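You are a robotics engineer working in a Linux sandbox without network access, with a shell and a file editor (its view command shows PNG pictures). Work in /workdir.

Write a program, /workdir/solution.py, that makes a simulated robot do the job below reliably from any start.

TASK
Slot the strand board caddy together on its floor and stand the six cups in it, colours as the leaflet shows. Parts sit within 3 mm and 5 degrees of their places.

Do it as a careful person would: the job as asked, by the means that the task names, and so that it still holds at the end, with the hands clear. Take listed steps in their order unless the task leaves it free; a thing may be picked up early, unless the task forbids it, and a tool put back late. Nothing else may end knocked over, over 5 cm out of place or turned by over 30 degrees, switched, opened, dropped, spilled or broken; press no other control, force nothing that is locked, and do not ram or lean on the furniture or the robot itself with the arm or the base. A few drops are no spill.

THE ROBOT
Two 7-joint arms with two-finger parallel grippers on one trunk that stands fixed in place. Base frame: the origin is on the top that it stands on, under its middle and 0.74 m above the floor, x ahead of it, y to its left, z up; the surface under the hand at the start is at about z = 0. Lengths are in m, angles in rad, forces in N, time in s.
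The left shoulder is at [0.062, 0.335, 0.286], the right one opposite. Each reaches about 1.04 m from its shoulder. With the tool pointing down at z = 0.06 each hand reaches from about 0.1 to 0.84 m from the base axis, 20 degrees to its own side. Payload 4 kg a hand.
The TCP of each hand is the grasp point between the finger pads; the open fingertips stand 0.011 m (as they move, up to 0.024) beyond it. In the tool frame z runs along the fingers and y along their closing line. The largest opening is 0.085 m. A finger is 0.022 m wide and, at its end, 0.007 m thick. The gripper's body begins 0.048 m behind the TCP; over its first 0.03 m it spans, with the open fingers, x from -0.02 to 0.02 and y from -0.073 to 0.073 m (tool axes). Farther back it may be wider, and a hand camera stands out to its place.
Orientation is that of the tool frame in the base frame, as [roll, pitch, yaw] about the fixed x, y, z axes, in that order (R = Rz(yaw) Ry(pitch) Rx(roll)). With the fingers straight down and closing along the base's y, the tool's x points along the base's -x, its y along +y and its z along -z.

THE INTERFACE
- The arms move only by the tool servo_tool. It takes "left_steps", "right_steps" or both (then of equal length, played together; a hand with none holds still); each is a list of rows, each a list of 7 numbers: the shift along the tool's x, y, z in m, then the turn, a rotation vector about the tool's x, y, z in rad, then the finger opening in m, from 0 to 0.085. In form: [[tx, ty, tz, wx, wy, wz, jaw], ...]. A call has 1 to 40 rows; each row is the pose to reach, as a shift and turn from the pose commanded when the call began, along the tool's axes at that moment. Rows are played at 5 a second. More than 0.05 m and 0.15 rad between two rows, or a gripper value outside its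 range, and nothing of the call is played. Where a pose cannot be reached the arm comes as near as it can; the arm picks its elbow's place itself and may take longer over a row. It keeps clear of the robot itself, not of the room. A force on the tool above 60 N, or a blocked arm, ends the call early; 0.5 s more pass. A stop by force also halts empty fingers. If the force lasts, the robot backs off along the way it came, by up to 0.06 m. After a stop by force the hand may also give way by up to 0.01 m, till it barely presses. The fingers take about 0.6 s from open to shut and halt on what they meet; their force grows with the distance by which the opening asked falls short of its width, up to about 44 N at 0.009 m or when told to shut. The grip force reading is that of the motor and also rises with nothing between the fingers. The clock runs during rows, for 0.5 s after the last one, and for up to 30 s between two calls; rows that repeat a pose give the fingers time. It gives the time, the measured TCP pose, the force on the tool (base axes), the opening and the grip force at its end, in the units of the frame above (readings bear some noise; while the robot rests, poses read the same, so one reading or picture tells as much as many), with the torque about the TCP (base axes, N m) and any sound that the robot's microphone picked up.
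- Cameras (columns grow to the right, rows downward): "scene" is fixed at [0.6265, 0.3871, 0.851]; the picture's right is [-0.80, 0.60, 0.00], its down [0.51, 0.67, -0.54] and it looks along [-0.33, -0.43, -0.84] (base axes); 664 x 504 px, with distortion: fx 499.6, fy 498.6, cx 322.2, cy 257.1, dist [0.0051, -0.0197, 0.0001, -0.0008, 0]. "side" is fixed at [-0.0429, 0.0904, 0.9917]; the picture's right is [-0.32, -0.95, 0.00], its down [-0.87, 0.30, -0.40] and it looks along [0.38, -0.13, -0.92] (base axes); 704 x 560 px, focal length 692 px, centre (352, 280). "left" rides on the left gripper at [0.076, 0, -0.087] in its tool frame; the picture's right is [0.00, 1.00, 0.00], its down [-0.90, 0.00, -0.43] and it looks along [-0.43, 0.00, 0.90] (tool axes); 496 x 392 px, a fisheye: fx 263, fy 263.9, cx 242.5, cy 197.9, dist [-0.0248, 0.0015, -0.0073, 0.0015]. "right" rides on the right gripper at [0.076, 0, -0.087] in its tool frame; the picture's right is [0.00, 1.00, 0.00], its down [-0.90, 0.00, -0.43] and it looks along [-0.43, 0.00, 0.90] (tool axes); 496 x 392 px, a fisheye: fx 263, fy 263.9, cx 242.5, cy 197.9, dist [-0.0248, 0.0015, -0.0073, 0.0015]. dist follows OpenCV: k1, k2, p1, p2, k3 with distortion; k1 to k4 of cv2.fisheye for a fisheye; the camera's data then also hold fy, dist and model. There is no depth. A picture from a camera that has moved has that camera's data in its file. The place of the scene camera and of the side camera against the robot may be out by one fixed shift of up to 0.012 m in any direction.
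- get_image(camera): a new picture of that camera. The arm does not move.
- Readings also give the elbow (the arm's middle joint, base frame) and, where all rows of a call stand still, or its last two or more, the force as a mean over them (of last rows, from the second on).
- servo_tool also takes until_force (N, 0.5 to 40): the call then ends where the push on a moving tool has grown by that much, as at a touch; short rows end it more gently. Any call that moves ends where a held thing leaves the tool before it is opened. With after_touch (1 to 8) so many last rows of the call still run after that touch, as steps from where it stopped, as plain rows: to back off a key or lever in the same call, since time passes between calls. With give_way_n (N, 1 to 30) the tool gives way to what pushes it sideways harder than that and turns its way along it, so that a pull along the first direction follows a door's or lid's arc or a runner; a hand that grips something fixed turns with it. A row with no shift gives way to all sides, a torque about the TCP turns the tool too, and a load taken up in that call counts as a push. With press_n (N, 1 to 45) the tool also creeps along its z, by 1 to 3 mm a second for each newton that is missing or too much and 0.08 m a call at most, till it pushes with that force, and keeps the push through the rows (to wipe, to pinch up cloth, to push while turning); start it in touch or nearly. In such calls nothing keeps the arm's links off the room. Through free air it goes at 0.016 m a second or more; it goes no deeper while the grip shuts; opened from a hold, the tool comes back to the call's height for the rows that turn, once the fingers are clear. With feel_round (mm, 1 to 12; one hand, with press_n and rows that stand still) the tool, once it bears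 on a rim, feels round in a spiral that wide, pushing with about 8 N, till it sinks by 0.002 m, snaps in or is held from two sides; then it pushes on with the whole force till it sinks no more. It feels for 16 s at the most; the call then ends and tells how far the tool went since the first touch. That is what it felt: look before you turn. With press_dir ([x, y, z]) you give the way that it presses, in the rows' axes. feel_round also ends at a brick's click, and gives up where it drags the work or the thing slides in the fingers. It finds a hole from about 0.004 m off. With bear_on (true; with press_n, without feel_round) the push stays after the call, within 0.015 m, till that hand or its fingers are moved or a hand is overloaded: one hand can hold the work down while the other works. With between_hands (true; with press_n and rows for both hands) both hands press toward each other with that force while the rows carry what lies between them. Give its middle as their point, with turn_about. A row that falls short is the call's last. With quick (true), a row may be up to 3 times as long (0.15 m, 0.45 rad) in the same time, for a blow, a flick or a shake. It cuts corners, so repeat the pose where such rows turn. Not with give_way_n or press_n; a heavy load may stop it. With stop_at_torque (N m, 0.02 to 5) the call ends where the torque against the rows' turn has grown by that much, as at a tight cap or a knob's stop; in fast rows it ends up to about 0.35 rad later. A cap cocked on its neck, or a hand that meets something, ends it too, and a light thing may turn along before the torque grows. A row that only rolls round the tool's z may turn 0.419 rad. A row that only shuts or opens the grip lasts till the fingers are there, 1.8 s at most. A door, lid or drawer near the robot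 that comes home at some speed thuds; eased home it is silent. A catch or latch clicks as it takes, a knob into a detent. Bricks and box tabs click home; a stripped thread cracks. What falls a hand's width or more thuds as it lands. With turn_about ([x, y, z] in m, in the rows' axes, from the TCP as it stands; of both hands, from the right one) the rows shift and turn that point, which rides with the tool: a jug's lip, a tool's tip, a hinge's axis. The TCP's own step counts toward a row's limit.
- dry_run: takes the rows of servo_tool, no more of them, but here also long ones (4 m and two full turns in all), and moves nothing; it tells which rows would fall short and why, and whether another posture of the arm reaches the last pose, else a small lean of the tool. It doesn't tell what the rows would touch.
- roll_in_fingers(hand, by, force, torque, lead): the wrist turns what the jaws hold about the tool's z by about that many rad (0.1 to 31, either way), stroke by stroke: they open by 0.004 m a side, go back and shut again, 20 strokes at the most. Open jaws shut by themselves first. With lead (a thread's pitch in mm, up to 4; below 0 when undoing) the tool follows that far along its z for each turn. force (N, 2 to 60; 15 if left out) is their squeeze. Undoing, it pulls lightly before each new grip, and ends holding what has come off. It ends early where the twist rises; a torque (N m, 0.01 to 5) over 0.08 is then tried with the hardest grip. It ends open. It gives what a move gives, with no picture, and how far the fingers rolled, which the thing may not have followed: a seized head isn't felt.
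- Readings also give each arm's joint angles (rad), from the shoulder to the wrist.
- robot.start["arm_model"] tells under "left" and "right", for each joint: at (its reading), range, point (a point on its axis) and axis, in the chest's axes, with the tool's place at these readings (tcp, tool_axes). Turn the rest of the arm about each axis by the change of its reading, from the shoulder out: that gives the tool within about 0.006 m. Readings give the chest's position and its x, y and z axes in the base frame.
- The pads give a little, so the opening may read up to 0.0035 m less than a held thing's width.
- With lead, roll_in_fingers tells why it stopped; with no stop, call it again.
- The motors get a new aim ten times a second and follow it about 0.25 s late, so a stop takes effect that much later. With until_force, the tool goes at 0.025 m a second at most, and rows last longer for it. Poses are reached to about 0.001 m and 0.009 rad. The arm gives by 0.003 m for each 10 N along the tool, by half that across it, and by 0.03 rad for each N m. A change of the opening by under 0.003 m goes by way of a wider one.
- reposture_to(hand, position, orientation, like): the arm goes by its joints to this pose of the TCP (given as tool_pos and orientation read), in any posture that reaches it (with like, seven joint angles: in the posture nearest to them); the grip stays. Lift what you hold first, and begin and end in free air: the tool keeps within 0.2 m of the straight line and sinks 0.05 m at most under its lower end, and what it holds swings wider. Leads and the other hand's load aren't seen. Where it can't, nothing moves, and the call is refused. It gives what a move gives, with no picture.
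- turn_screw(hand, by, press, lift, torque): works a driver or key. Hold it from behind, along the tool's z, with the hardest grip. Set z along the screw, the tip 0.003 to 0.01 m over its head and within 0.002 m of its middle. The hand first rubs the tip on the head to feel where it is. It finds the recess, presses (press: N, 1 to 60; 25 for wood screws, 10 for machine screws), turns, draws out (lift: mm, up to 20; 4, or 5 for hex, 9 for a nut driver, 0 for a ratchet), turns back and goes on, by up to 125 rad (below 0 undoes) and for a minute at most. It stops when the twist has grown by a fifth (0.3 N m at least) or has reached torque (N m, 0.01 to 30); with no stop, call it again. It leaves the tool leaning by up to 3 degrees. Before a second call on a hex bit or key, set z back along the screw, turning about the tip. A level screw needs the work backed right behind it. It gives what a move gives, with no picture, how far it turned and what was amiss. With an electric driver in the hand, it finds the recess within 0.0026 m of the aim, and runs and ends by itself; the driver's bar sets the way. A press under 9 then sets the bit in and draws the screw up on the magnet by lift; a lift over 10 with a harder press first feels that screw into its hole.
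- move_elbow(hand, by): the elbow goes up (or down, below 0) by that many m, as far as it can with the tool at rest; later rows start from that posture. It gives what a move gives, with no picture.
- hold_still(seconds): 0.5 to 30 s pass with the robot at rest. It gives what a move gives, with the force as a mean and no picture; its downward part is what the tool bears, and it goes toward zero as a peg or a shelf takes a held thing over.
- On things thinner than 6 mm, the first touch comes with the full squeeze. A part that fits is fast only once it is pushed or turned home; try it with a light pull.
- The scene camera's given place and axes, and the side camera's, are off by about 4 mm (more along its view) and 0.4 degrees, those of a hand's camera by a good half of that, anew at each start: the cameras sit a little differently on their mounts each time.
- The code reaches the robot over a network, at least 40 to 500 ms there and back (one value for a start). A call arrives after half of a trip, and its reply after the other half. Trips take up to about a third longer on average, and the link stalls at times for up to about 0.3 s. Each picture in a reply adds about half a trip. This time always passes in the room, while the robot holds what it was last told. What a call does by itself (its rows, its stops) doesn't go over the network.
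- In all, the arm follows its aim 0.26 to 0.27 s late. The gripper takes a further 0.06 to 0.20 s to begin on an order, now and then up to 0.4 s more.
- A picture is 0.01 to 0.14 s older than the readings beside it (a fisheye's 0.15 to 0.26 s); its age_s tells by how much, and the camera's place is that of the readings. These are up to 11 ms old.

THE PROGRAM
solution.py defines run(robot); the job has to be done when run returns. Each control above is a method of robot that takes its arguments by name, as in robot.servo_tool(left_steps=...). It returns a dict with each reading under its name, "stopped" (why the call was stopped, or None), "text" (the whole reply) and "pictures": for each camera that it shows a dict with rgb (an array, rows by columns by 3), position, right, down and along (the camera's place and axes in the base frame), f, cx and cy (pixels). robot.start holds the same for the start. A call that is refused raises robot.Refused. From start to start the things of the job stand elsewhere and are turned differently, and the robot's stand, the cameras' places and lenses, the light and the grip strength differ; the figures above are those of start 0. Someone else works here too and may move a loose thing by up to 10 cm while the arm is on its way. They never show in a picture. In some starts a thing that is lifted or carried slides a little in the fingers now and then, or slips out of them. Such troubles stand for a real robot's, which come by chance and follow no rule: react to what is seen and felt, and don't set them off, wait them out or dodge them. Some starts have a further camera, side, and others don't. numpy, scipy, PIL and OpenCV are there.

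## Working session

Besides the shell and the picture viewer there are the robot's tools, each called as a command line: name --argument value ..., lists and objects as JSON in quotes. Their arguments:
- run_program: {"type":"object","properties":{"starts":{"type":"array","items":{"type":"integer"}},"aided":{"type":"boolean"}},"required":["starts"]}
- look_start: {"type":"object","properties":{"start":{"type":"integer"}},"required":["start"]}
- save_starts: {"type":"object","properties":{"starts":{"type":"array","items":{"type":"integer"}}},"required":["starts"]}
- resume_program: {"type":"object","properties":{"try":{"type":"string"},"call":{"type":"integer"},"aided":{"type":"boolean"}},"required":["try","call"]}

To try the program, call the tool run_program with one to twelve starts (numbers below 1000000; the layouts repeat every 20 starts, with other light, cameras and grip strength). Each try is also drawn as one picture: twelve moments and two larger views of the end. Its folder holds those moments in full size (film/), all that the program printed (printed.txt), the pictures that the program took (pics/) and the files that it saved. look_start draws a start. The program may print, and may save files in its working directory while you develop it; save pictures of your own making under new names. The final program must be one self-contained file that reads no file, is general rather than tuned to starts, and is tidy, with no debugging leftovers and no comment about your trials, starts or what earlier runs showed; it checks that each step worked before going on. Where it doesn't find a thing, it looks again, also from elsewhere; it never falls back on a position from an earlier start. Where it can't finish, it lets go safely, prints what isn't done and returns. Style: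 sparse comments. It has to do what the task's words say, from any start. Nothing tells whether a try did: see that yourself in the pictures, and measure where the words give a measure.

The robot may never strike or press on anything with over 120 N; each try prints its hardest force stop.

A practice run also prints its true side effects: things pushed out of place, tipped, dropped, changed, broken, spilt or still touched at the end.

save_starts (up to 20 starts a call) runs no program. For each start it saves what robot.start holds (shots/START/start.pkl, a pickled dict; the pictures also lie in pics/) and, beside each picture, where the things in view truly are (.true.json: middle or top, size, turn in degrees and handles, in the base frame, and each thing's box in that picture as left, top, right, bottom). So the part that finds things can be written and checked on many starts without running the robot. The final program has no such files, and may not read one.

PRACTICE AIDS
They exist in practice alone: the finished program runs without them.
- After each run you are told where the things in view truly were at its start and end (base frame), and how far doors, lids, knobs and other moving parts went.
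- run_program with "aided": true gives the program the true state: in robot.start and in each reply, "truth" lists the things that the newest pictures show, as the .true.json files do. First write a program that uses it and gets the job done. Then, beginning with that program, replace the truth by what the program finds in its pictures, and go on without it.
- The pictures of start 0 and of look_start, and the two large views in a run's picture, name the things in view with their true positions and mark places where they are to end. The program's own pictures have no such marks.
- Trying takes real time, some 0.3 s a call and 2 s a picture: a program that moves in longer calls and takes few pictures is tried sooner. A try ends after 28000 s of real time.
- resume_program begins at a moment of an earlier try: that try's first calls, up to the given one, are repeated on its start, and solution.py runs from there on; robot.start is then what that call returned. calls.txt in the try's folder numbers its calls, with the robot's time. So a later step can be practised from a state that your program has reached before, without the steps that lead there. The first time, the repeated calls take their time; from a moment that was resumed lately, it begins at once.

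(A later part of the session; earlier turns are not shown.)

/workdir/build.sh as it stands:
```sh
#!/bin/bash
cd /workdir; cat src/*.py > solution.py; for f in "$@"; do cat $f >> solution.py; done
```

```bash
cd /workdir && sed -i 's/fo.elbow_room=_pk.load(open(.ck\/found%d.pkl.%(s%20),.rb.)); /fo.clearance=_pk.load(open("ck\/found%d.pkl"%(s%20),"rb")); fo.elbow_room=fo.clearance; /' t34.py && grep -n clearance t34.py | cut -c1-200; export OMP_NUM_THREADS=1; (timeout 500 python t34.py board 015 > o1.txt 2>&1 &  SRC=/workdir/bak/src_032 timeout 500 python t34.py board 015 > o2.txt 2>&1; wait); cut -c1-220 o1.txt | head -20; echo; diff <(sed 's/ [0-9]*s$//' o1.txt) <(sed 's/ [0-9]*s$//' o2.txt) | cut -c1-200 | head
```

```text
12:    job.found=fo=Findings.__new__(Findings); fo.table,fo.corner,fo.clearance=_pk.load(open("ck/found%d.pkl"%(s%20),"rb")); fo.elbow_room=fo.clearance; job.walls=d['walls']
start0/drop012 side table 10 left w55 at [-63.   2.  17.] lean 0.00/0.79 -> [ 380. -100.  300.] + right w9 at [ 0. -0. 18.] lean 1.57/0.00 -> floor 16s
start1/drop018 side table 10 left w9 at [ 0. -0. 18.] lean 0.15/0.00 -> floor 1s
start2/drop024 cross table 10 right w44 at [47. -3. 22.] lean 0.00/0.79 -> [ 380. -100.  300.] + left w9 at [ 0.  0. 31.] lean 1.57/0.17 -> floor 9s
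start3/drop030 cross table 10 left w44 at [47. -3. 22.] lean 0.36/0.79 -> [ 380. -100.  300.] + right w9 at [ 0. -0. 31.] lean 1.52/0.17 -> floor 9s
start4/drop036 handle table 0 the handle board lies where no hand can take it 12s
start5/drop042 cross table 10 left w9 at [62.  0. 41.] lean 0.78/0.79 -> [380. 100. 300.] + right w9 at [ 0.  0. 29.] lean 0.00/0.00 -> floor 8s
start7/drop054 handle table 2 left w44 at [-103.    4.   22.] lean 0.01/0.79 -> [460.   0. 320.] + right w9 at [ 0. -0. 93.] lean 1.56/0.00 -> rack 17s
```

```bash
cd /workdir && export OMP_NUM_THREADS=1; (timeout 500 python t34.py cup 015 > o1.txt 2>&1 &  SRC=/workdir/bak/src_032 timeout 500 python t34.py cup 015 > o2.txt 2>&1; wait); cut -c1-220 o1.txt | head -20; echo; diff <(sed 's/ [0-9]*s$//' o1.txt) <(sed 's/ [0-9]*s$//' o2.txt) | cut -c1-200 | head
```

```text
start0/drop020 cup table 10 left w51 at [ 0. -0. 46.] lean 0.27/0.00 -> floor 2s
start0/drop028 cup table 10 left w51 at [ 0. -0. 46.] lean 0.01/0.00 -> floor 3s
start1/drop026 cup table 10 right w51 at [ 0. -0. 46.] lean 0.01/0.00 -> floor 3s
start1/drop034 cup table 10 right w51 at [ 0. -0. 46.] lean 0.01/0.00 -> floor 3s
start2/drop032 cup table 10 right w51 at [ 0. -0. 46.] lean 0.01/0.00 -> floor 2s
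start2/drop040 cup table 10 right w49 at [ 0. 11. 38.] lean 0.49/1.05 -> [480. 270.   0.] 3s
start3/drop038 cup table 10 right w51 at [ 0. -0. 46.] lean 0.00/0.00 -> floor 2s
start3/drop046 cup table 10 right w51 at [ 0.  0. 46.] lean 0.00/0.00 -> floor 2s
start4/drop044 cup table 10 left w49 at [ 0.  2. 31.] lean 0.06/0.00 -> [150.   0.   0.] 4s
start4/drop052 cup table 10 right w51 at [-0. -1. 50.] lean 0.92/0.45 -> floor 6s
start5/drop050 cup table 10 right w51 at [ 0. -0. 46.] lean 0.00/0.00 -> floor 2s
start5/drop058 cup table 10 right w51 at [-0.  0. 46.] lean 0.01/0.00 -> floor 3s
start7/drop062 cup table 10 right w51 at [ 0.  0. 46.] lean 0.01/0.00 -> floor 3s
start7/drop070 cup table 10 right w51 at [ 0. -0. 46.] lean 0.56/0.00 -> floor 2s
```

```bash
cd /workdir && ./build.sh dev_tail.py && tail -3 solution.py && cat scan.py
```

```text
def run(robot):
    import resource
    _run(robot); LOG('say','MEM',resource.getrusage(resource.RUSAGE_SELF).ru_maxrss//1024,resource.getrlimit(resource.RLIMIT_AS))
import sys,re,glob
for d in sorted(glob.glob('/workdir/runs/%s*'%sys.argv[1])):
    L=open(d+'/log.txt').read().split('\n'); o=[]; n=0; cur=''
    for l in L:
        if ' == ' in l: w=l.split(); o.append(' '+w[2][0].upper()+w[3][:2]); n=0; cup='cup' in l
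        elif 'peck' in l: n+=1
        elif ' home h' in l: o.append('%d'%n if n else '+'); n=0
        elif 'SLID' in l:
            v=[float(x) for x in re.findall(r'-?[\d.]+',l)]
            if abs(v[1])>2.2 or v[3]<0.4 or (not cup): o.append('(%.0f,%.0f,%.0f m%.1f)'%tuple(v))
        elif 'STOP' in l: o.append('[STOP]')
        elif 'amiss' in l: o.append('[amiss %s]'%l.split()[2])
        elif 'refind' in l: o.append('[ref %s]'%','.join(l.split('[')[1].split()[:2]))
        elif 'differ' in l: o.append('[q]')
        elif 'calibrate' in l: o.append('[cal %s]'%l.split()[-2])
        elif ' cup h ' in l and 'NOTE' not in l and 'TROUBLE' not in l and float(l.split()[3])>12: o.append('[h%s]'%l.split()[3])
        elif 'TROUBLE' in l: o.append(' TROUBLE(%d)'%n)
        elif 'NOTE' in l: o.append('[%s]'%l.split('NOTE')[1].strip()[:40])
    print(d.split('_')[-1],''.join(o))
```

run_program --starts '[254,255,256,257,258,259,260,261,262,263,264,265]'

```text
start 254: the program ran to its end; ended at 814 s after 292 calls; force stops 0; side effects: none; picture: runs/033_start254/film.png
truly, at the start (base frame, m): caddy floor middle [0.418, 0.238, 0.006], turned -177.0 degrees; caddy side middle [0.152, 0.629, 0.034], turned -117.0 degrees; caddy side middle [0.249, 0.58, 0.034], turned -117.0 degrees; cross board middle [0.184, 0.612, 0.028], turned -117.0 degrees; cross board middle [0.217, 0.596, 0.028], turned -117.0 degrees; cross board middle [0.281, 0.564, 0.028], turned -117.0 degrees; cross board middle [0.313, 0.548, 0.028], turned -117.0 degrees; handle board middle [0.345, 0.532, 0.066], turned -117.0 degrees; red parts cup middle [0.063, 0.123, 0.031], turned -99.0 degrees; red parts cup middle [0.209, 0.022, 0.031], turned 74.0 degrees;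 yellow parts cup middle [0.562, -0.028, 0.031], turned 1.0 degrees; yellow parts cup middle [0.471, 0.038, 0.031], turned 135.0 degrees; blue parts cup middle [0.239, 0.107, 0.031], turned 36.0 degrees; blue parts cup middle [0.211, 0.23, 0.031], turned -100.0 degrees; spacer sleeve middle [0.385, -0.115, 0.011], turned -90.0 degrees; spacer sleeve middle [0.33, -0.115, 0.011], turned -90.0 degrees
truly, at the end (base frame, m): caddy floor middle [0.416, 0.238, 0.006], turned -176.0 degrees; caddy side middle [0.42, 0.175, 0.029], turned -176.0 degrees; caddy side middle [0.412, 0.301, 0.029], turned -176.0 degrees; cross board middle [0.385, 0.236, 0.034], turned 94.0 degrees; cross board middle [0.447, 0.24, 0.034], turned 94.0 degrees; cross board middle [0.51, 0.244, 0.034], turned -86.0 degrees; cross board middle [0.322, 0.232, 0.034], turned 94.0 degrees; handle board middle [0.416, 0.238, 0.072], turned -176.0 degrees; red parts cup middle [0.477, 0.274, 0.043], turned 3.0 degrees; red parts cup middle [0.355, 0.202, 0.043], turned 93.0 degrees; yellow parts cup middle [0.414, 0.27, 0.043], turned 4.0 degrees; yellow parts cup middle [0.418, 0.207, 0.043], turned -176.0 degrees; blue parts cup middle [0.351, 0.265, 0.043], turned 93.0 degrees; blue parts cup middle [0.481, 0.211, 0.043], turned -86.0 degrees; caddy leaflet middle [0.679, 0.259, 0.133], turned -90.0 degrees; spacer sleeve middle [0.385, -0.115, 0.011], turned -90.0 degrees
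The caddy is together and the six cups stand in it.

start 255: the program ran to its end; ended at 889 s after 328 calls; force stops 0; side effects: none; picture: runs/033_start255/film.png
truly, at the start (base frame, m): caddy floor middle [0.354, -0.094, 0.006], turned -91.0 degrees; caddy side middle [0.225, 0.262, 0.034], turned -109.0 degrees; caddy side middle [0.327, 0.226, 0.034], turned -109.0 degrees; cross board middle [0.259, 0.25, 0.028], turned -109.0 degrees; cross board middle [0.293, 0.238, 0.028], turned -109.0 degrees; cross board middle [0.361, 0.214, 0.028], turned -109.0 degrees; cross board middle [0.395, 0.202, 0.028], turned -109.0 degrees; handle board middle [0.428, 0.19, 0.066], turned -109.0 degrees; red parts cup middle [0.164, -0.114, 0.031], turned 58.0 degrees; red parts cup middle [0.44, -0.305, 0.031], turned 114.0 degrees; yellow parts cup middle [0.353, -0.267, 0.031], turned 104.0 degrees; yellow parts cup middle [0.385, -0.399, 0.031], turned -178.0 degrees; blue parts cup middle [0.495, -0.144, 0.031], turned 123.0 degrees; blue parts cup middle [0.204, -0.345, 0.031], turned 170.0 degrees; slotted board holder middle [0.327, 0.226, 0.011], turned -109.0 degrees; caddy leaflet middle [0.664, -0.122, 0.133], turned -92.0 degrees
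truly, at the end (base frame, m): caddy floor middle [0.344, -0.1, 0.006], turned -90.0 degrees; caddy side middle [0.281, -0.099, 0.029], turned -90.0 degrees; caddy side middle [0.407, -0.1, 0.029], turned -90.0 degrees; cross board middle [0.343, -0.194, 0.034], turned 180.0 degrees; cross board middle [0.344, -0.131, 0.034], turned 180.0 degrees; cross board middle [0.344, -0.068, 0.034], turned 180.0 degrees; cross board middle [0.345, -0.005, 0.034], turned 180.0 degrees; handle board middle [0.344, -0.099, 0.072], turned -90.0 degrees; red parts cup middle [0.375, -0.163, 0.043], turned -1.0 degrees; red parts cup middle [0.312, -0.037, 0.043], turned 179.0 degrees; yellow parts cup middle [0.375, -0.101, 0.043], turned 90.0 degrees; yellow parts cup middle [0.311, -0.1, 0.043], turned -91.0 degrees; blue parts cup middle [0.376, -0.037, 0.043], turned 180.0 degrees; blue parts cup middle [0.312, -0.162, 0.043], turned -1.0 degrees; caddy leaflet middle [0.664, -0.122, 0.133], turned -92.0 degrees; slotted board holder middle [0.324, 0.226, 0.011], turned -110.0 degrees
The caddy is together and the six cups stand in it.

start 256: the program ran to its end; ended at 773 s after 308 calls; force stops 0; side effects: none; picture: runs/033_start256/film.png
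truly, at the start (base frame, m): caddy floor middle [0.3, -0.07, 0.006], turned -167.0 degrees; caddy side middle [0.171, 0.23, 0.034], turned -104.0 degrees; caddy side middle [0.276, 0.204, 0.034], turned -104.0 degrees; cross board middle [0.206, 0.221, 0.028], turned -104.0 degrees; cross board middle [0.241, 0.213, 0.028], turned -104.0 degrees; cross board middle [0.311, 0.195, 0.028], turned -104.0 degrees; cross board middle [0.346, 0.187, 0.028], turned -104.0 degrees; handle board middle [0.381, 0.178, 0.066], turned -104.0 degrees; red parts cup middle [0.488, -0.376, 0.031], turned 136.0 degrees; red parts cup middle [0.005, -0.212, 0.031], turned 175.0 degrees; yellow parts cup middle [0.399, -0.243, 0.031], turned 12.0 degrees; yellow parts cup middle [0.41, -0.5, 0.031], turned -36.0 degrees; blue parts cup middle [0.277, -0.263, 0.031], turned 49.0 degrees; blue parts cup middle [0.079, -0.106, 0.031], turned 132.0 degrees; caddy leaflet middle [0.562, -0.034, 0.133], turned -88.0 degrees; slotted board holder middle [0.276, 0.204, 0.011], turned -104.0 degrees
truly, at the end (base frame, m): caddy floor middle [0.3, -0.07, 0.006], turned -167.0 degrees; caddy side middle [0.285, -0.009, 0.029], turned -167.0 degrees; caddy side middle [0.314, -0.131, 0.029], turned -167.0 degrees; cross board middle [0.391, -0.048, 0.034], turned -77.0 degrees; cross board middle [0.33, -0.063, 0.034], turned -77.0 degrees; cross board middle [0.268, -0.077, 0.034], turned -77.0 degrees; cross board middle [0.207, -0.092, 0.034], turned -77.0 degrees; handle board middle [0.299, -0.07, 0.072], turned -167.0 degrees; red parts cup middle [0.247, -0.116, 0.043], turned -167.0 degrees; red parts cup middle [0.354, -0.025, 0.043], turned -167.0 degrees; yellow parts cup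 middle [0.307, -0.102, 0.043], turned 13.0 degrees; yellow parts cup middle [0.293, -0.04, 0.043], turned 13.0 degrees; blue parts cup middle [0.368, -0.086, 0.043], turned 13.0 degrees; blue parts cup middle [0.231, -0.053, 0.043], turned -167.0 degrees; caddy leaflet middle [0.562, -0.034, 0.133], turned -88.0 degrees; slotted board holder middle [0.276, 0.204, 0.011], turned -104.0 degrees
The caddy is together and the six cups stand in it.

start 257: the program ran to its end; ended at 810 s after 308 calls; force stops 0; side effects: none; picture: runs/033_start257/film.png
truly, at the start (base frame, m): caddy floor middle [0.33, -0.015, 0.006], turned 59.0 degrees; caddy side middle [0.262, 0.365, 0.034], turned -108.0 degrees; caddy side middle [0.364, 0.332, 0.034], turned -108.0 degrees; cross board middle [0.296, 0.354, 0.028], turned -108.0 degrees; cross board middle [0.33, 0.343, 0.028], turned -108.0 degrees; cross board middle [0.399, 0.32, 0.028], turned -108.0 degrees; cross board middle [0.433, 0.309, 0.028], turned -108.0 degrees; handle board middle [0.467, 0.298, 0.066], turned -108.0 degrees; red parts cup middle [0.21, -0.328, 0.031], turned -42.0 degrees; red parts cup middle [0.294, -0.348, 0.031], turned 166.0 degrees; yellow parts cup middle [0.373, -0.212, 0.031], turned -58.0 degrees; yellow parts cup middle [0.512, -0.011, 0.031], turned 6.0 degrees; blue parts cup middle [0.55, -0.234, 0.031], turned -161.0 degrees; blue parts cup middle [0.512, -0.357, 0.031], turned 24.0 degrees; caddy leaflet middle [0.667, 0.071, 0.133], turned -91.0 degrees; slotted board holder middle [0.364, 0.332, 0.011], turned -108.0 degrees
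truly, at the end (base frame, m): caddy floor middle [0.329, -0.015, 0.006], turned 58.0 degrees; caddy side middle [0.276, 0.019, 0.029], turned -122.0 degrees; caddy side middle [0.383, -0.048, 0.029], turned -122.0 degrees; cross board middle [0.346, 0.012, 0.034], turned 148.0 degrees; cross board middle [0.313, -0.041, 0.034], turned 148.0 degrees; cross board middle [0.28, -0.095, 0.034], turned 148.0 degrees; cross board middle [0.379, 0.066, 0.034], turned 148.0 degrees; handle board middle [0.33, -0.014, 0.072], turned -121.0 degrees; red parts cup middle [0.335, 0.054, 0.043], turned -32.0 degrees; red parts cup middle [0.323, -0.084, 0.043], turned 149.0 degrees; yellow parts cup middle [0.356, -0.032, 0.043], turned -32.0 degrees; yellow parts cup middle [0.302, 0.001, 0.043], turned -32.0 degrees; blue parts cup middle [0.268, -0.053, 0.043], turned -121.0 degrees; blue parts cup middle [0.389, 0.022, 0.043], turned 58.0 degrees; caddy leaflet middle [0.667, 0.071, 0.133], turned -91.0 degrees
The caddy is together and the six cups stand in it.

start 258: the program ran to its end; ended at 812 s after 302 calls; force stops 0; side effects: none; picture: runs/033_start258/film.png
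truly, at the start (base frame, m): caddy floor middle [0.395, -0.218, 0.006], turned -98.0 degrees; caddy side middle [0.178, 0.07, 0.034], turned -91.0 degrees; caddy side middle [0.286, 0.068, 0.034], turned -91.0 degrees; cross board middle [0.214, 0.069, 0.028], turned -91.0 degrees; cross board middle [0.25, 0.069, 0.028], turned -91.0 degrees; cross board middle [0.322, 0.067, 0.028], turned -91.0 degrees; cross board middle [0.358, 0.066, 0.028], turned -91.0 degrees; handle board middle [0.394, 0.066, 0.066], turned -91.0 degrees; red parts cup middle [0.202, -0.333, 0.031], turned -15.0 degrees; red parts cup middle [0.21, -0.42, 0.031], turned 90.0 degrees; yellow parts cup middle [0.329, -0.51, 0.031], turned 30.0 degrees; yellow parts cup middle [0.532, -0.456, 0.031], turned 178.0 degrees; blue parts cup middle [0.441, -0.429, 0.031], turned 105.0 degrees; blue parts cup middle [0.095, -0.45, 0.031], turned -177.0 degrees; spacer sleeve middle [0.385, -0.615, 0.011], turned -90.0 degrees; slotted board holder middle [0.286, 0.068, 0.011], turned -91.0 degrees
truly, at the end (base frame, m): caddy floor middle [0.395, -0.217, 0.006], turned -98.0 degrees; caddy side middle [0.457, -0.226, 0.029], turned -98.0 degrees; caddy side middle [0.333, -0.208, 0.029], turned -98.0 degrees; cross board middle [0.382, -0.31, 0.034], turned 172.0 degrees; cross board middle [0.391, -0.248, 0.034], turned 172.0 degrees; cross board middle [0.4, -0.186, 0.034], turned 172.0 degrees; cross board middle [0.409, -0.123, 0.034], turned 172.0 degrees; handle board middle [0.395, -0.217, 0.072], turned -98.0 degrees; red parts cup middle [0.372, -0.151, 0.043], turned -8.0 degrees; red parts cup middle [0.417, -0.284, 0.043], turned 82.0 degrees; yellow parts cup middle [0.365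, -0.214, 0.043], turned 81.0 degrees; yellow parts cup middle [0.427, -0.221, 0.043], turned -98.0 degrees; blue parts cup middle [0.355, -0.275, 0.043], turned 172.0 degrees; blue parts cup middle [0.436, -0.159, 0.043], turned -98.0 degrees; caddy leaflet middle [0.652, -0.131, 0.133], turned -94.0 degrees; slotted board holder middle [0.286, 0.068, 0.011], turned -91.0 degrees
The caddy is together and the six cups stand in it.

start 259: the program ran to its end; ended at 807 s after 302 calls; force stops 0; side effects: none; picture: runs/033_start259/film.png
truly, at the start (base frame, m): caddy floor middle [0.255, -0.114, 0.006], turned -90.0 degrees; caddy side middle [0.157, 0.185, 0.034], turned -100.0 degrees; caddy side middle [0.263, 0.166, 0.034], turned -100.0 degrees; cross board middle [0.192, 0.179, 0.028], turned -100.0 degrees; cross board middle [0.228, 0.173, 0.028], turned -100.0 degrees; cross board middle [0.299, 0.16, 0.028], turned -100.0 degrees; cross board middle [0.334, 0.154, 0.028], turned -100.0 degrees; handle board middle [0.37, 0.148, 0.066], turned -100.0 degrees; red parts cup middle [0.288, -0.417, 0.031], turned 29.0 degrees; red parts cup middle [0.063, -0.195, 0.031], turned 17.0 degrees; yellow parts cup middle [0.495, -0.389, 0.031], turned 61.0 degrees; yellow parts cup middle [0.401, -0.55, 0.031], turned -67.0 degrees; blue parts cup middle [0.385, -0.314, 0.031], turned -86.0 degrees; blue parts cup middle [0.197, -0.33, 0.031], turned 5.0 degrees; caddy leaflet middle [0.567, -0.092, 0.133], turned -93.0 degrees; spacer sleeve middle [0.335, -0.565, 0.011], turned -90.0 degrees
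truly, at the end (base frame, m): caddy floor middle [0.255, -0.115, 0.006], turned -90.0 degrees; caddy side middle [0.192, -0.116, 0.029], turned -89.0 degrees; caddy side middle [0.318, -0.115, 0.029], turned -89.0 degrees; cross board middle [0.255, -0.084, 0.034], turned -179.0 degrees; cross board middle [0.254, -0.021, 0.034], turned -179.0 degrees; cross board middle [0.256, -0.147, 0.034], turned -179.0 degrees; cross board middle [0.257, -0.21, 0.034], turned -179.0 degrees; handle board middle [0.256, -0.115, 0.072], turned -89.0 degrees; red parts cup middle [0.223, -0.053, 0.043], turned 91.0 degrees; red parts cup middle [0.287, -0.178, 0.043], turned -90.0 degrees; yellow parts cup middle [0.225, -0.115, 0.043], turned 91.0 degrees; yellow parts cup middle [0.287, -0.115, 0.043], turned 0.0 degrees; blue parts cup middle [0.287, -0.052, 0.043], turned 1.0 degrees; blue parts cup middle [0.224, -0.179, 0.043], turned 1.0 degrees; caddy leaflet middle [0.567, -0.092, 0.133], turned -93.0 degrees; slotted board holder middle [0.263, 0.166, 0.011], turned -100.0 degrees
The caddy is together and the six cups stand in it.

start 260: the program ran to its end; ended at 749 s after 297 calls; force stops 0; side effects: none; picture: runs/033_start260/film.png
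truly, at the start (base frame, m): caddy floor middle [0.215, -0.099, 0.006], turned -10.0 degrees; caddy side middle [0.305, 0.167, 0.034], turned -87.0 degrees; caddy side middle [0.412, 0.173, 0.034], turned -87.0 degrees; cross board middle [0.341, 0.169, 0.028], turned -87.0 degrees; cross board middle [0.377, 0.171, 0.028], turned -87.0 degrees; cross board middle [0.448, 0.174, 0.028], turned -87.0 degrees; cross board middle [0.484, 0.176, 0.028], turned -87.0 degrees; handle board middle [0.52, 0.178, 0.066], turned -87.0 degrees; red parts cup middle [0.45, -0.012, 0.031], turned -160.0 degrees; red parts cup middle [0.352, -0.28, 0.031], turned -129.0 degrees; yellow parts cup middle [0.523, -0.374, 0.031], turned -163.0 degrees; yellow parts cup middle [0.297, -0.401, 0.031], turned -74.0 degrees; blue parts cup middle [0.502, -0.25, 0.031], turned 157.0 degrees; blue parts cup middle [0.413, -0.142, 0.031], turned -156.0 degrees; slotted board holder middle [0.412, 0.173, 0.011], turned -87.0 degrees; caddy leaflet middle [0.679, -0.049, 0.133], turned -91.0 degrees
truly, at the end (base frame, m): caddy floor middle [0.215, -0.101, 0.006], turned -10.0 degrees; caddy side middle [0.226, -0.039, 0.029], turned -10.0 degrees; caddy side middle [0.204, -0.163, 0.029], turned 170.0 degrees; cross board middle [0.308, -0.117, 0.034], turned -100.0 degrees; cross board middle [0.246, -0.106, 0.034], turned -100.0 degrees; cross board middle [0.184, -0.095, 0.034], turned -100.0 degrees; cross board middle [0.122, -0.085, 0.034], turned -100.0 degrees; handle board middle [0.215, -0.101, 0.072], turned 170.0 degrees; red parts cup middle [0.149, -0.122, 0.043], turned 170.0 degrees; red parts cup middle [0.283, -0.08, 0.043], turned 170.0 degrees; yellow parts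 cup middle [0.22, -0.068, 0.043], turned -100.0 degrees; yellow parts cup middle [0.21, -0.131, 0.043], turned -10.0 degrees; blue parts cup middle [0.272, -0.141, 0.043], turned 170.0 degrees; blue parts cup middle [0.159, -0.06, 0.043], turned -100.0 degrees; flanged bush middle [0.25, -0.475, 0.015], turned -90.0 degrees; slotted board holder middle [0.412, 0.173, 0.011], turned -87.0 degrees
The caddy is together and the six cups stand in it.

start 261: the program ran to its end; ended at 770 s after 289 calls; force stops 0; side effects: none; picture: runs/033_start261/film.png
truly, at the start (base frame, m): caddy floor middle [0.375, -0.048, 0.006], turned 79.0 degrees; caddy side middle [0.249, 0.245, 0.034], turned -94.0 degrees; caddy side middle [0.357, 0.238, 0.034], turned -94.0 degrees; cross board middle [0.285, 0.243, 0.028], turned -94.0 degrees; cross board middle [0.321, 0.24, 0.028], turned -94.0 degrees; cross board middle [0.393, 0.235, 0.028], turned -94.0 degrees; cross board middle [0.429, 0.233, 0.028], turned -94.0 degrees; handle board middle [0.464, 0.23, 0.066], turned -94.0 degrees; red parts cup middle [0.437, -0.409, 0.031], turned 43.0 degrees; red parts cup middle [0.127, -0.116, 0.031], turned 116.0 degrees; yellow parts cup middle [0.301, -0.226, 0.031], turned -161.0 degrees; yellow parts cup middle [0.251, -0.356, 0.031], turned 126.0 degrees; blue parts cup middle [0.44, -0.292, 0.031], turned 30.0 degrees; blue parts cup middle [0.136, -0.248, 0.031], turned -160.0 degrees; caddy leaflet middle [0.61, -0.074, 0.133], turned -91.0 degrees; slotted board holder middle [0.357, 0.238, 0.011], turned -94.0 degrees
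truly, at the end (base frame, m): caddy floor middle [0.379, -0.042, 0.006], turned 79.0 degrees; caddy side middle [0.317, -0.03, 0.029], turned -101.0 degrees; caddy side middle [0.44, -0.054, 0.029], turned -101.0 degrees; cross board middle [0.36, -0.135, 0.034], turned 169.0 degrees; cross board middle [0.372, -0.073, 0.034], turned 169.0 degrees; cross board middle [0.385, -0.011, 0.034], turned 169.0 degrees; cross board middle [0.397, 0.051, 0.034], turned 169.0 degrees; handle board middle [0.379, -0.042, 0.072], turned -102.0 degrees; red parts cup middle [0.398, -0.11, 0.043], turned 79.0 degrees; red parts cup middle [0.36, 0.026, 0.043], turned 169.0 degrees; yellow parts cup middle [0.348, -0.036, 0.043], turned 168.0 degrees; yellow parts cup middle [0.411, -0.049, 0.043], turned 169.0 degrees; blue parts cup middle [0.335, -0.098, 0.043], turned 79.0 degrees; blue parts cup middle [0.421, 0.013, 0.043], turned 169.0 degrees; caddy leaflet middle [0.61, -0.074, 0.133], turned -91.0 degrees; slotted board holder middle [0.357, 0.238, 0.011], turned -94.0 degrees
The caddy is together and the six cups stand in it.

start 262: the program ran to its end; ended at 863 s after 305 calls; force stops 0; side effects: none; picture: runs/033_start262/film.png
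truly, at the start (base frame, m): caddy floor middle [0.315, -0.15, 0.006], turned -90.0 degrees; caddy side middle [0.159, 0.162, 0.034], turned -87.0 degrees; caddy side middle [0.267, 0.168, 0.034], turned -87.0 degrees; cross board middle [0.195, 0.164, 0.028], turned -87.0 degrees; cross board middle [0.231, 0.166, 0.028], turned -87.0 degrees; cross board middle [0.303, 0.17, 0.028], turned -87.0 degrees; cross board middle [0.339, 0.173, 0.028], turned -87.0 degrees; handle board middle [0.375, 0.175, 0.066], turned -87.0 degrees; red parts cup middle [0.171, -0.203, 0.031], turned -60.0 degrees; red parts cup middle [0.254, -0.382, 0.031], turned -91.0 degrees; yellow parts cup middle [0.404, -0.523, 0.031], turned 57.0 degrees; yellow parts cup middle [0.267, -0.463, 0.031], turned -77.0 degrees; blue parts cup middle [0.444, -0.218, 0.031], turned 93.0 degrees; blue parts cup middle [0.457, -0.371, 0.031], turned -22.0 degrees; caddy leaflet middle [0.598, -0.088, 0.133], turned -92.0 degrees; spacer sleeve middle [0.335, -0.565, 0.011], turned -90.0 degrees
truly, at the end (base frame, m): caddy floor middle [0.314, -0.153, 0.006], turned -90.0 degrees; caddy side middle [0.251, -0.153, 0.029], turned -90.0 degrees; caddy side middle [0.377, -0.152, 0.029], turned -90.0 degrees; cross board middle [0.313, -0.121, 0.034], turned -180.0 degrees; cross board middle [0.313, -0.247, 0.034], turned -180.0 degrees; cross board middle [0.313, -0.184, 0.034], turned -180.0 degrees; cross board middle [0.313, -0.058, 0.034], turned -180.0 degrees; handle board middle [0.313, -0.152, 0.072], turned -90.0 degrees; red parts cup middle [0.283, -0.089, 0.043], turned -89.0 degrees; red parts cup middle [0.347, -0.215, 0.043], turned -90.0 degrees; yellow parts cup middle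 [0.345, -0.153, 0.043], turned 90.0 degrees; yellow parts cup middle [0.282, -0.152, 0.043], turned 0.0 degrees; blue parts cup middle [0.282, -0.216, 0.043], turned 90.0 degrees; blue parts cup middle [0.346, -0.09, 0.043], turned 1.0 degrees; caddy leaflet middle [0.598, -0.088, 0.133], turned -92.0 degrees; slotted board holder middle [0.267, 0.168, 0.011], turned -87.0 degrees
The caddy is together and the six cups stand in it.

start 263: the program ran to its end; ended at 825 s after 315 calls; force stops 0; side effects: none; picture: runs/033_start263/film.png
truly, at the start (base frame, m): caddy floor middle [0.415, -0.224, 0.006], turned -17.0 degrees; caddy side middle [0.148, 0.127, 0.034], turned -106.0 degrees; caddy side middle [0.252, 0.098, 0.034], turned -106.0 degrees; cross board middle [0.183, 0.117, 0.028], turned -106.0 degrees; cross board middle [0.217, 0.107, 0.028], turned -106.0 degrees; cross board middle [0.287, 0.088, 0.028], turned -106.0 degrees; cross board middle [0.321, 0.078, 0.028], turned -106.0 degrees; handle board middle [0.356, 0.068, 0.066], turned -106.0 degrees; red parts cup middle [0.209, -0.11, 0.031], turned 138.0 degrees; red parts cup middle [0.231, -0.394, 0.031], turned 144.0 degrees; yellow parts cup middle [0.352, -0.423, 0.031], turned 17.0 degrees; yellow parts cup middle [0.284, -0.517, 0.031], turned -168.0 degrees; blue parts cup middle [0.466, -0.387, 0.031], turned 89.0 degrees; blue parts cup middle [0.376, -0.538, 0.031], turned 132.0 degrees; spacer sleeve middle [0.385, -0.615, 0.011], turned -90.0 degrees; spacer sleeve middle [0.33, -0.615, 0.011], turned -90.0 degrees
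truly, at the end (base frame, m): caddy floor middle [0.418, -0.224, 0.006], turned -17.0 degrees; caddy side middle [0.4, -0.285, 0.029], turned 163.0 degrees; caddy side middle [0.436, -0.164, 0.029], turned -17.0 degrees; cross board middle [0.448, -0.234, 0.034], turned -107.0 degrees; cross board middle [0.388, -0.216, 0.034], turned -107.0 degrees; cross board middle [0.328, -0.197, 0.034], turned -107.0 degrees; cross board middle [0.508, -0.252, 0.034], turned -107.0 degrees; handle board middle [0.418, -0.224, 0.072], turned 163.0 degrees; red parts cup middle [0.349, -0.236, 0.043], turned -17.0 degrees; red parts cup middle [0.488, -0.213, 0.043], turned 163.0 degrees; yellow parts cup middle [0.427, -0.195, 0.043], turned 73.0 degrees; yellow parts cup middle [0.41, -0.256, 0.043], turned -106.0 degrees; blue parts cup middle [0.469, -0.273, 0.043], turned 73.0 degrees; blue parts cup middle [0.368, -0.176, 0.043], turned 163.0 degrees; caddy leaflet middle [0.672, -0.236, 0.133], turned -88.0 degrees
The caddy is together and the six cups stand in it.

start 264: the program ran to its end; ended at 872 s after 302 calls; force stops 0; side effects: none; picture: runs/033_start264/film.png
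truly, at the start (base frame, m): caddy floor middle [0.339, -0.183, 0.006], turned -103.0 degrees; caddy side middle [0.244, 0.091, 0.034], turned -73.0 degrees; caddy side middle [0.347, 0.123, 0.034], turned -73.0 degrees; cross board middle [0.278, 0.102, 0.028], turned -73.0 degrees; cross board middle [0.312, 0.113, 0.028], turned -73.0 degrees; cross board middle [0.381, 0.134, 0.028], turned -73.0 degrees; cross board middle [0.416, 0.145, 0.028], turned -73.0 degrees; handle board middle [0.45, 0.155, 0.066], turned -73.0 degrees; red parts cup middle [0.287, -0.53, 0.031], turned -53.0 degrees; red parts cup middle [0.581, -0.465, 0.031], turned 8.0 degrees; yellow parts cup middle [0.093, -0.188, 0.031], turned -104.0 degrees; yellow parts cup middle [0.161, -0.392, 0.031], turned -154.0 degrees; blue parts cup middle [0.48, -0.375, 0.031], turned -86.0 degrees; blue parts cup middle [0.323, -0.429, 0.031], turned 117.0 degrees; caddy leaflet middle [0.67, -0.192, 0.133], turned -91.0 degrees; spacer sleeve middle [0.385, -0.615, 0.011], turned -90.0 degrees
truly, at the end (base frame, m): caddy floor middle [0.338, -0.183, 0.006], turned -103.0 degrees; caddy side middle [0.4, -0.197, 0.029], turned -103.0 degrees; caddy side middle [0.277, -0.169, 0.029], turned -103.0 degrees; cross board middle [0.359, -0.091, 0.034], turned -13.0 degrees; cross board middle [0.345, -0.152, 0.034], turned -13.0 degrees; cross board middle [0.331, -0.214, 0.034], turned -13.0 degrees; cross board middle [0.317, -0.275, 0.034], turned -13.0 degrees; handle board middle [0.338, -0.183, 0.072], turned -103.0 degrees; red parts cup middle [0.355, -0.251, 0.043], turned -12.0 degrees; red parts cup middle [0.321, -0.114, 0.043], turned 78.0 degrees; yellow parts cup middle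 [0.308, -0.176, 0.043], turned -103.0 degrees; yellow parts cup middle [0.37, -0.19, 0.043], turned -103.0 degrees; blue parts cup middle [0.383, -0.128, 0.043], turned -12.0 degrees; blue parts cup middle [0.294, -0.238, 0.043], turned 167.0 degrees; caddy leaflet middle [0.67, -0.192, 0.133], turned -91.0 degrees; slotted board holder middle [0.347, 0.124, 0.011], turned -73.0 degrees
The caddy is together and the six cups stand in it.

start 265: the program ran to its end; ended at 983 s after 360 calls; force stops 0; side effects: none; picture: runs/033_start265/film.png
truly, at the start (base frame, m): caddy floor middle [0.338, 0.013, 0.006], turned -95.0 degrees; caddy side middle [0.206, 0.332, 0.034], turned -103.0 degrees; caddy side middle [0.311, 0.307, 0.034], turned -103.0 degrees; cross board middle [0.241, 0.324, 0.028], turned -103.0 degrees; cross board middle [0.276, 0.315, 0.028], turned -103.0 degrees; cross board middle [0.346, 0.298, 0.028], turned -103.0 degrees; cross board middle [0.381, 0.29, 0.028], turned -103.0 degrees; handle board middle [0.416, 0.282, 0.066], turned -103.0 degrees; red parts cup middle [0.157, -0.057, 0.031], turned 54.0 degrees; red parts cup middle [0.428, -0.327, 0.031], turned -82.0 degrees; yellow parts cup middle [0.538, -0.316, 0.031], turned 94.0 degrees; yellow parts cup middle [0.334, -0.267, 0.031], turned -165.0 degrees; blue parts cup middle [0.437, -0.213, 0.031], turned -107.0 degrees; blue parts cup middle [0.225, -0.218, 0.031], turned -111.0 degrees; caddy leaflet middle [0.625, -0.003, 0.133], turned -82.0 degrees; slotted board holder middle [0.311, 0.307, 0.011], turned -103.0 degrees
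truly, at the end (base frame, m): caddy floor middle [0.335, 0.016, 0.006], turned -96.0 degrees; caddy side middle [0.272, 0.023, 0.029], turned -96.0 degrees; caddy side middle [0.397, 0.011, 0.029], turned -96.0 degrees; cross board middle [0.326, -0.077, 0.034], turned 174.0 degrees; cross board middle [0.332, -0.015, 0.034], turned 174.0 degrees; cross board middle [0.338, 0.048, 0.034], turned 174.0 degrees; cross board middle [0.344, 0.111, 0.034], turned 174.0 degrees; handle board middle [0.335, 0.017, 0.072], turned -96.0 degrees; red parts cup middle [0.36, -0.05, 0.043], turned -5.0 degrees; red parts cup middle [0.31, 0.082, 0.043], turned -6.0 degrees; yellow parts cup middle [0.366, 0.013, 0.043], turned 174.0 degrees; yellow parts cup middle [0.303, 0.019, 0.043], turned 174.0 degrees; blue parts cup middle [0.298, -0.044, 0.043], turned -96.0 degrees; blue parts cup middle [0.372, 0.076, 0.043], turned -96.0 degrees; caddy leaflet middle [0.625, -0.003, 0.133], turned -82.0 degrees; slotted board holder middle [0.31, 0.307, 0.011], turned -103.0 degrees
The caddy is together and the six cups stand in it.
```

```bash
cd /workdir && python scan.py 033 | cut -c1-420
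```

```text
start254 [reposture left [ 0.28  0.11  0.16  1.38 ][cal 1.00][cal 0.99] Lsi1 Lsi1 Lcr1 Lcr1 Lcr1 Lha1 Lcr1 Lha[ref 0.1,-0.3]1 Lye Lye Lbl Lre Lre Rbl
start255 [cal 0.99][cal 0.98] Lsi1 Rsi1 Rcr2 Rcr(-1,15,0 m0.7)1 Rcr1 Rha(0,0,-24 m0.8)2 Rcr1 Rha1 Rye Rye[ref -44.6,-42.] Rye Rbl Rre(-0,0,0 m0.3)(-0,0,0 m0.0) Rre[ref 0.1,0.4] Lbl
start256 [cal 0.95][cal 0.99] Lsi1 Rsi1 Rcr1 Rcr1 Rcr1 Rha1 Rcr1 Rha1 Rye[q] Rye Rye Rbl[q] Rre[ref -0.4,-0.4] Lre Lbl
start257 [reposture right [ 0.23  0.11  0.09  1.38][reposture left [ 0.28  0.11  0.15  1.38 ][cal 0.98][cal 0.95] Lsi1 Lsi1 Lcr1 Lcr1 Lcr1 Lha[q]1 Lcr1 Lha[q]1 Lye Lye Rbl Rre Lre Rbl
start258 [cal 1.00][cal 1.00] Lsi1 Rsi1 Rcr1 Rcr1 Rcr1 Rha1 Rcr1 Rha1 Rye[q] Rye Rbl(-0,-0,0 m0.0) Rre Lre(0,0,0 m0.0) Rbl
start259 [cal 0.97][cal 0.98] Lsi1 Rsi1 Rcr1 Rcr1 Rcr1 Rha1 Rcr1 Rha1 Rye Rye Rbl Rre(-0,-0,0 m0.0) Lre Lbl[ref -8.3,-64.4] Lbl Lbl
start260 [reposture right [ 0.31  0.1   0.19  1.39][cal 0.98][cal 1.00] Lsi1 Lsi1 Lcr1 Lcr1 Lcr1 Lha1 Lcr1 Lha1 Rye Rye(0,-0,0 m0.4) Rbl Lre Lre Rbl(0,0,0 m0.3)
start261 [cal 0.98][cal 0.95] Lsi1 Rsi1 Rcr1 Rcr1 Rcr1 Rha1 Rcr1 Rha(-0,20,0 m0.7)1 Rye Rye Rbl[ref 0.2,-0.1] Rre[ref 0.1,0.1] Rre Lbl
start262 [reposture right [ 0.38  0.1   0.27  1.39][cal 0.99][cal 0.95] Lsi1 Lsi1 Lcr1 Lcr1 Rcr1 Rha1 Rcr1 Rha1 Rye[q] Rye Rbl[q][ref -0.2,-0.8] Lre(0,-0,0 m0.3) Rre Lbl
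start263 [cal 0.95][cal 1.00] Lsi1 Rsi1 Rcr1 Rcr1 Rcr1 Rha1 Rcr1 Rha1 Rye Rye Rye Rbl[ref -0.5,0.1] Rre[ref 0.3,0.3] Rre Rbl
start264 [reposture right [ 0.32  0.1   0.19  1.39][cal 0.99][cal 0.97] Lsi1 Lsi1 Lcr1 Lcr1 Lcr1 Lha(0,0,-35 m0.8)2 Lcr1 Lha1 Lye Rye Lbl Rre Rre[ref -0.1,0.2] Rbl
start265 [cal 0.98][cal 0.97] Lsi1 Rsi1 Rcr(-1,5,0 m0.6)1 Rcr1 Rcr1 Rha2 Rcr1 Rha[STOP][recover the handle board slipped out of ][ref 0.,-0.4][found handle board 1.69 [320. 259.  26.]] Rha Lha[q]1 Lye Rye Rbl[ref -0.2,0.3](-0,0,0 m0.0) Rre[ref 0.5,-0.] Rre(0,-0,0 m0.0) Lbl
```

View /workdir/runs/033_start265/film.png

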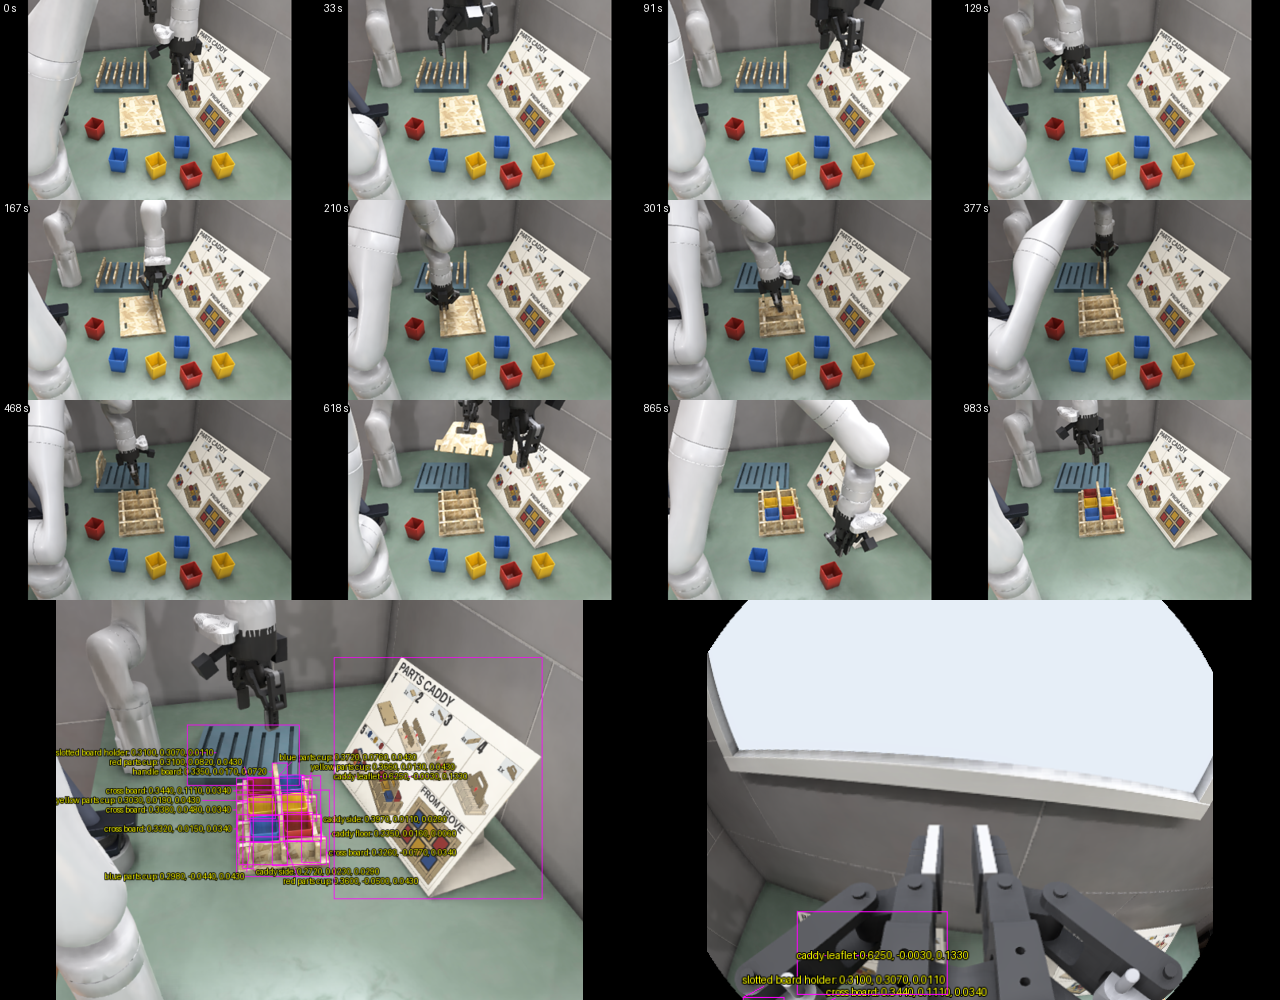

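```bash
cd /workdir && ./build.sh dev_tail.py x6.py && tail -3 solution.py
```

```text
        put(self,move)
    Job.put=counted
    _run(robot)
```

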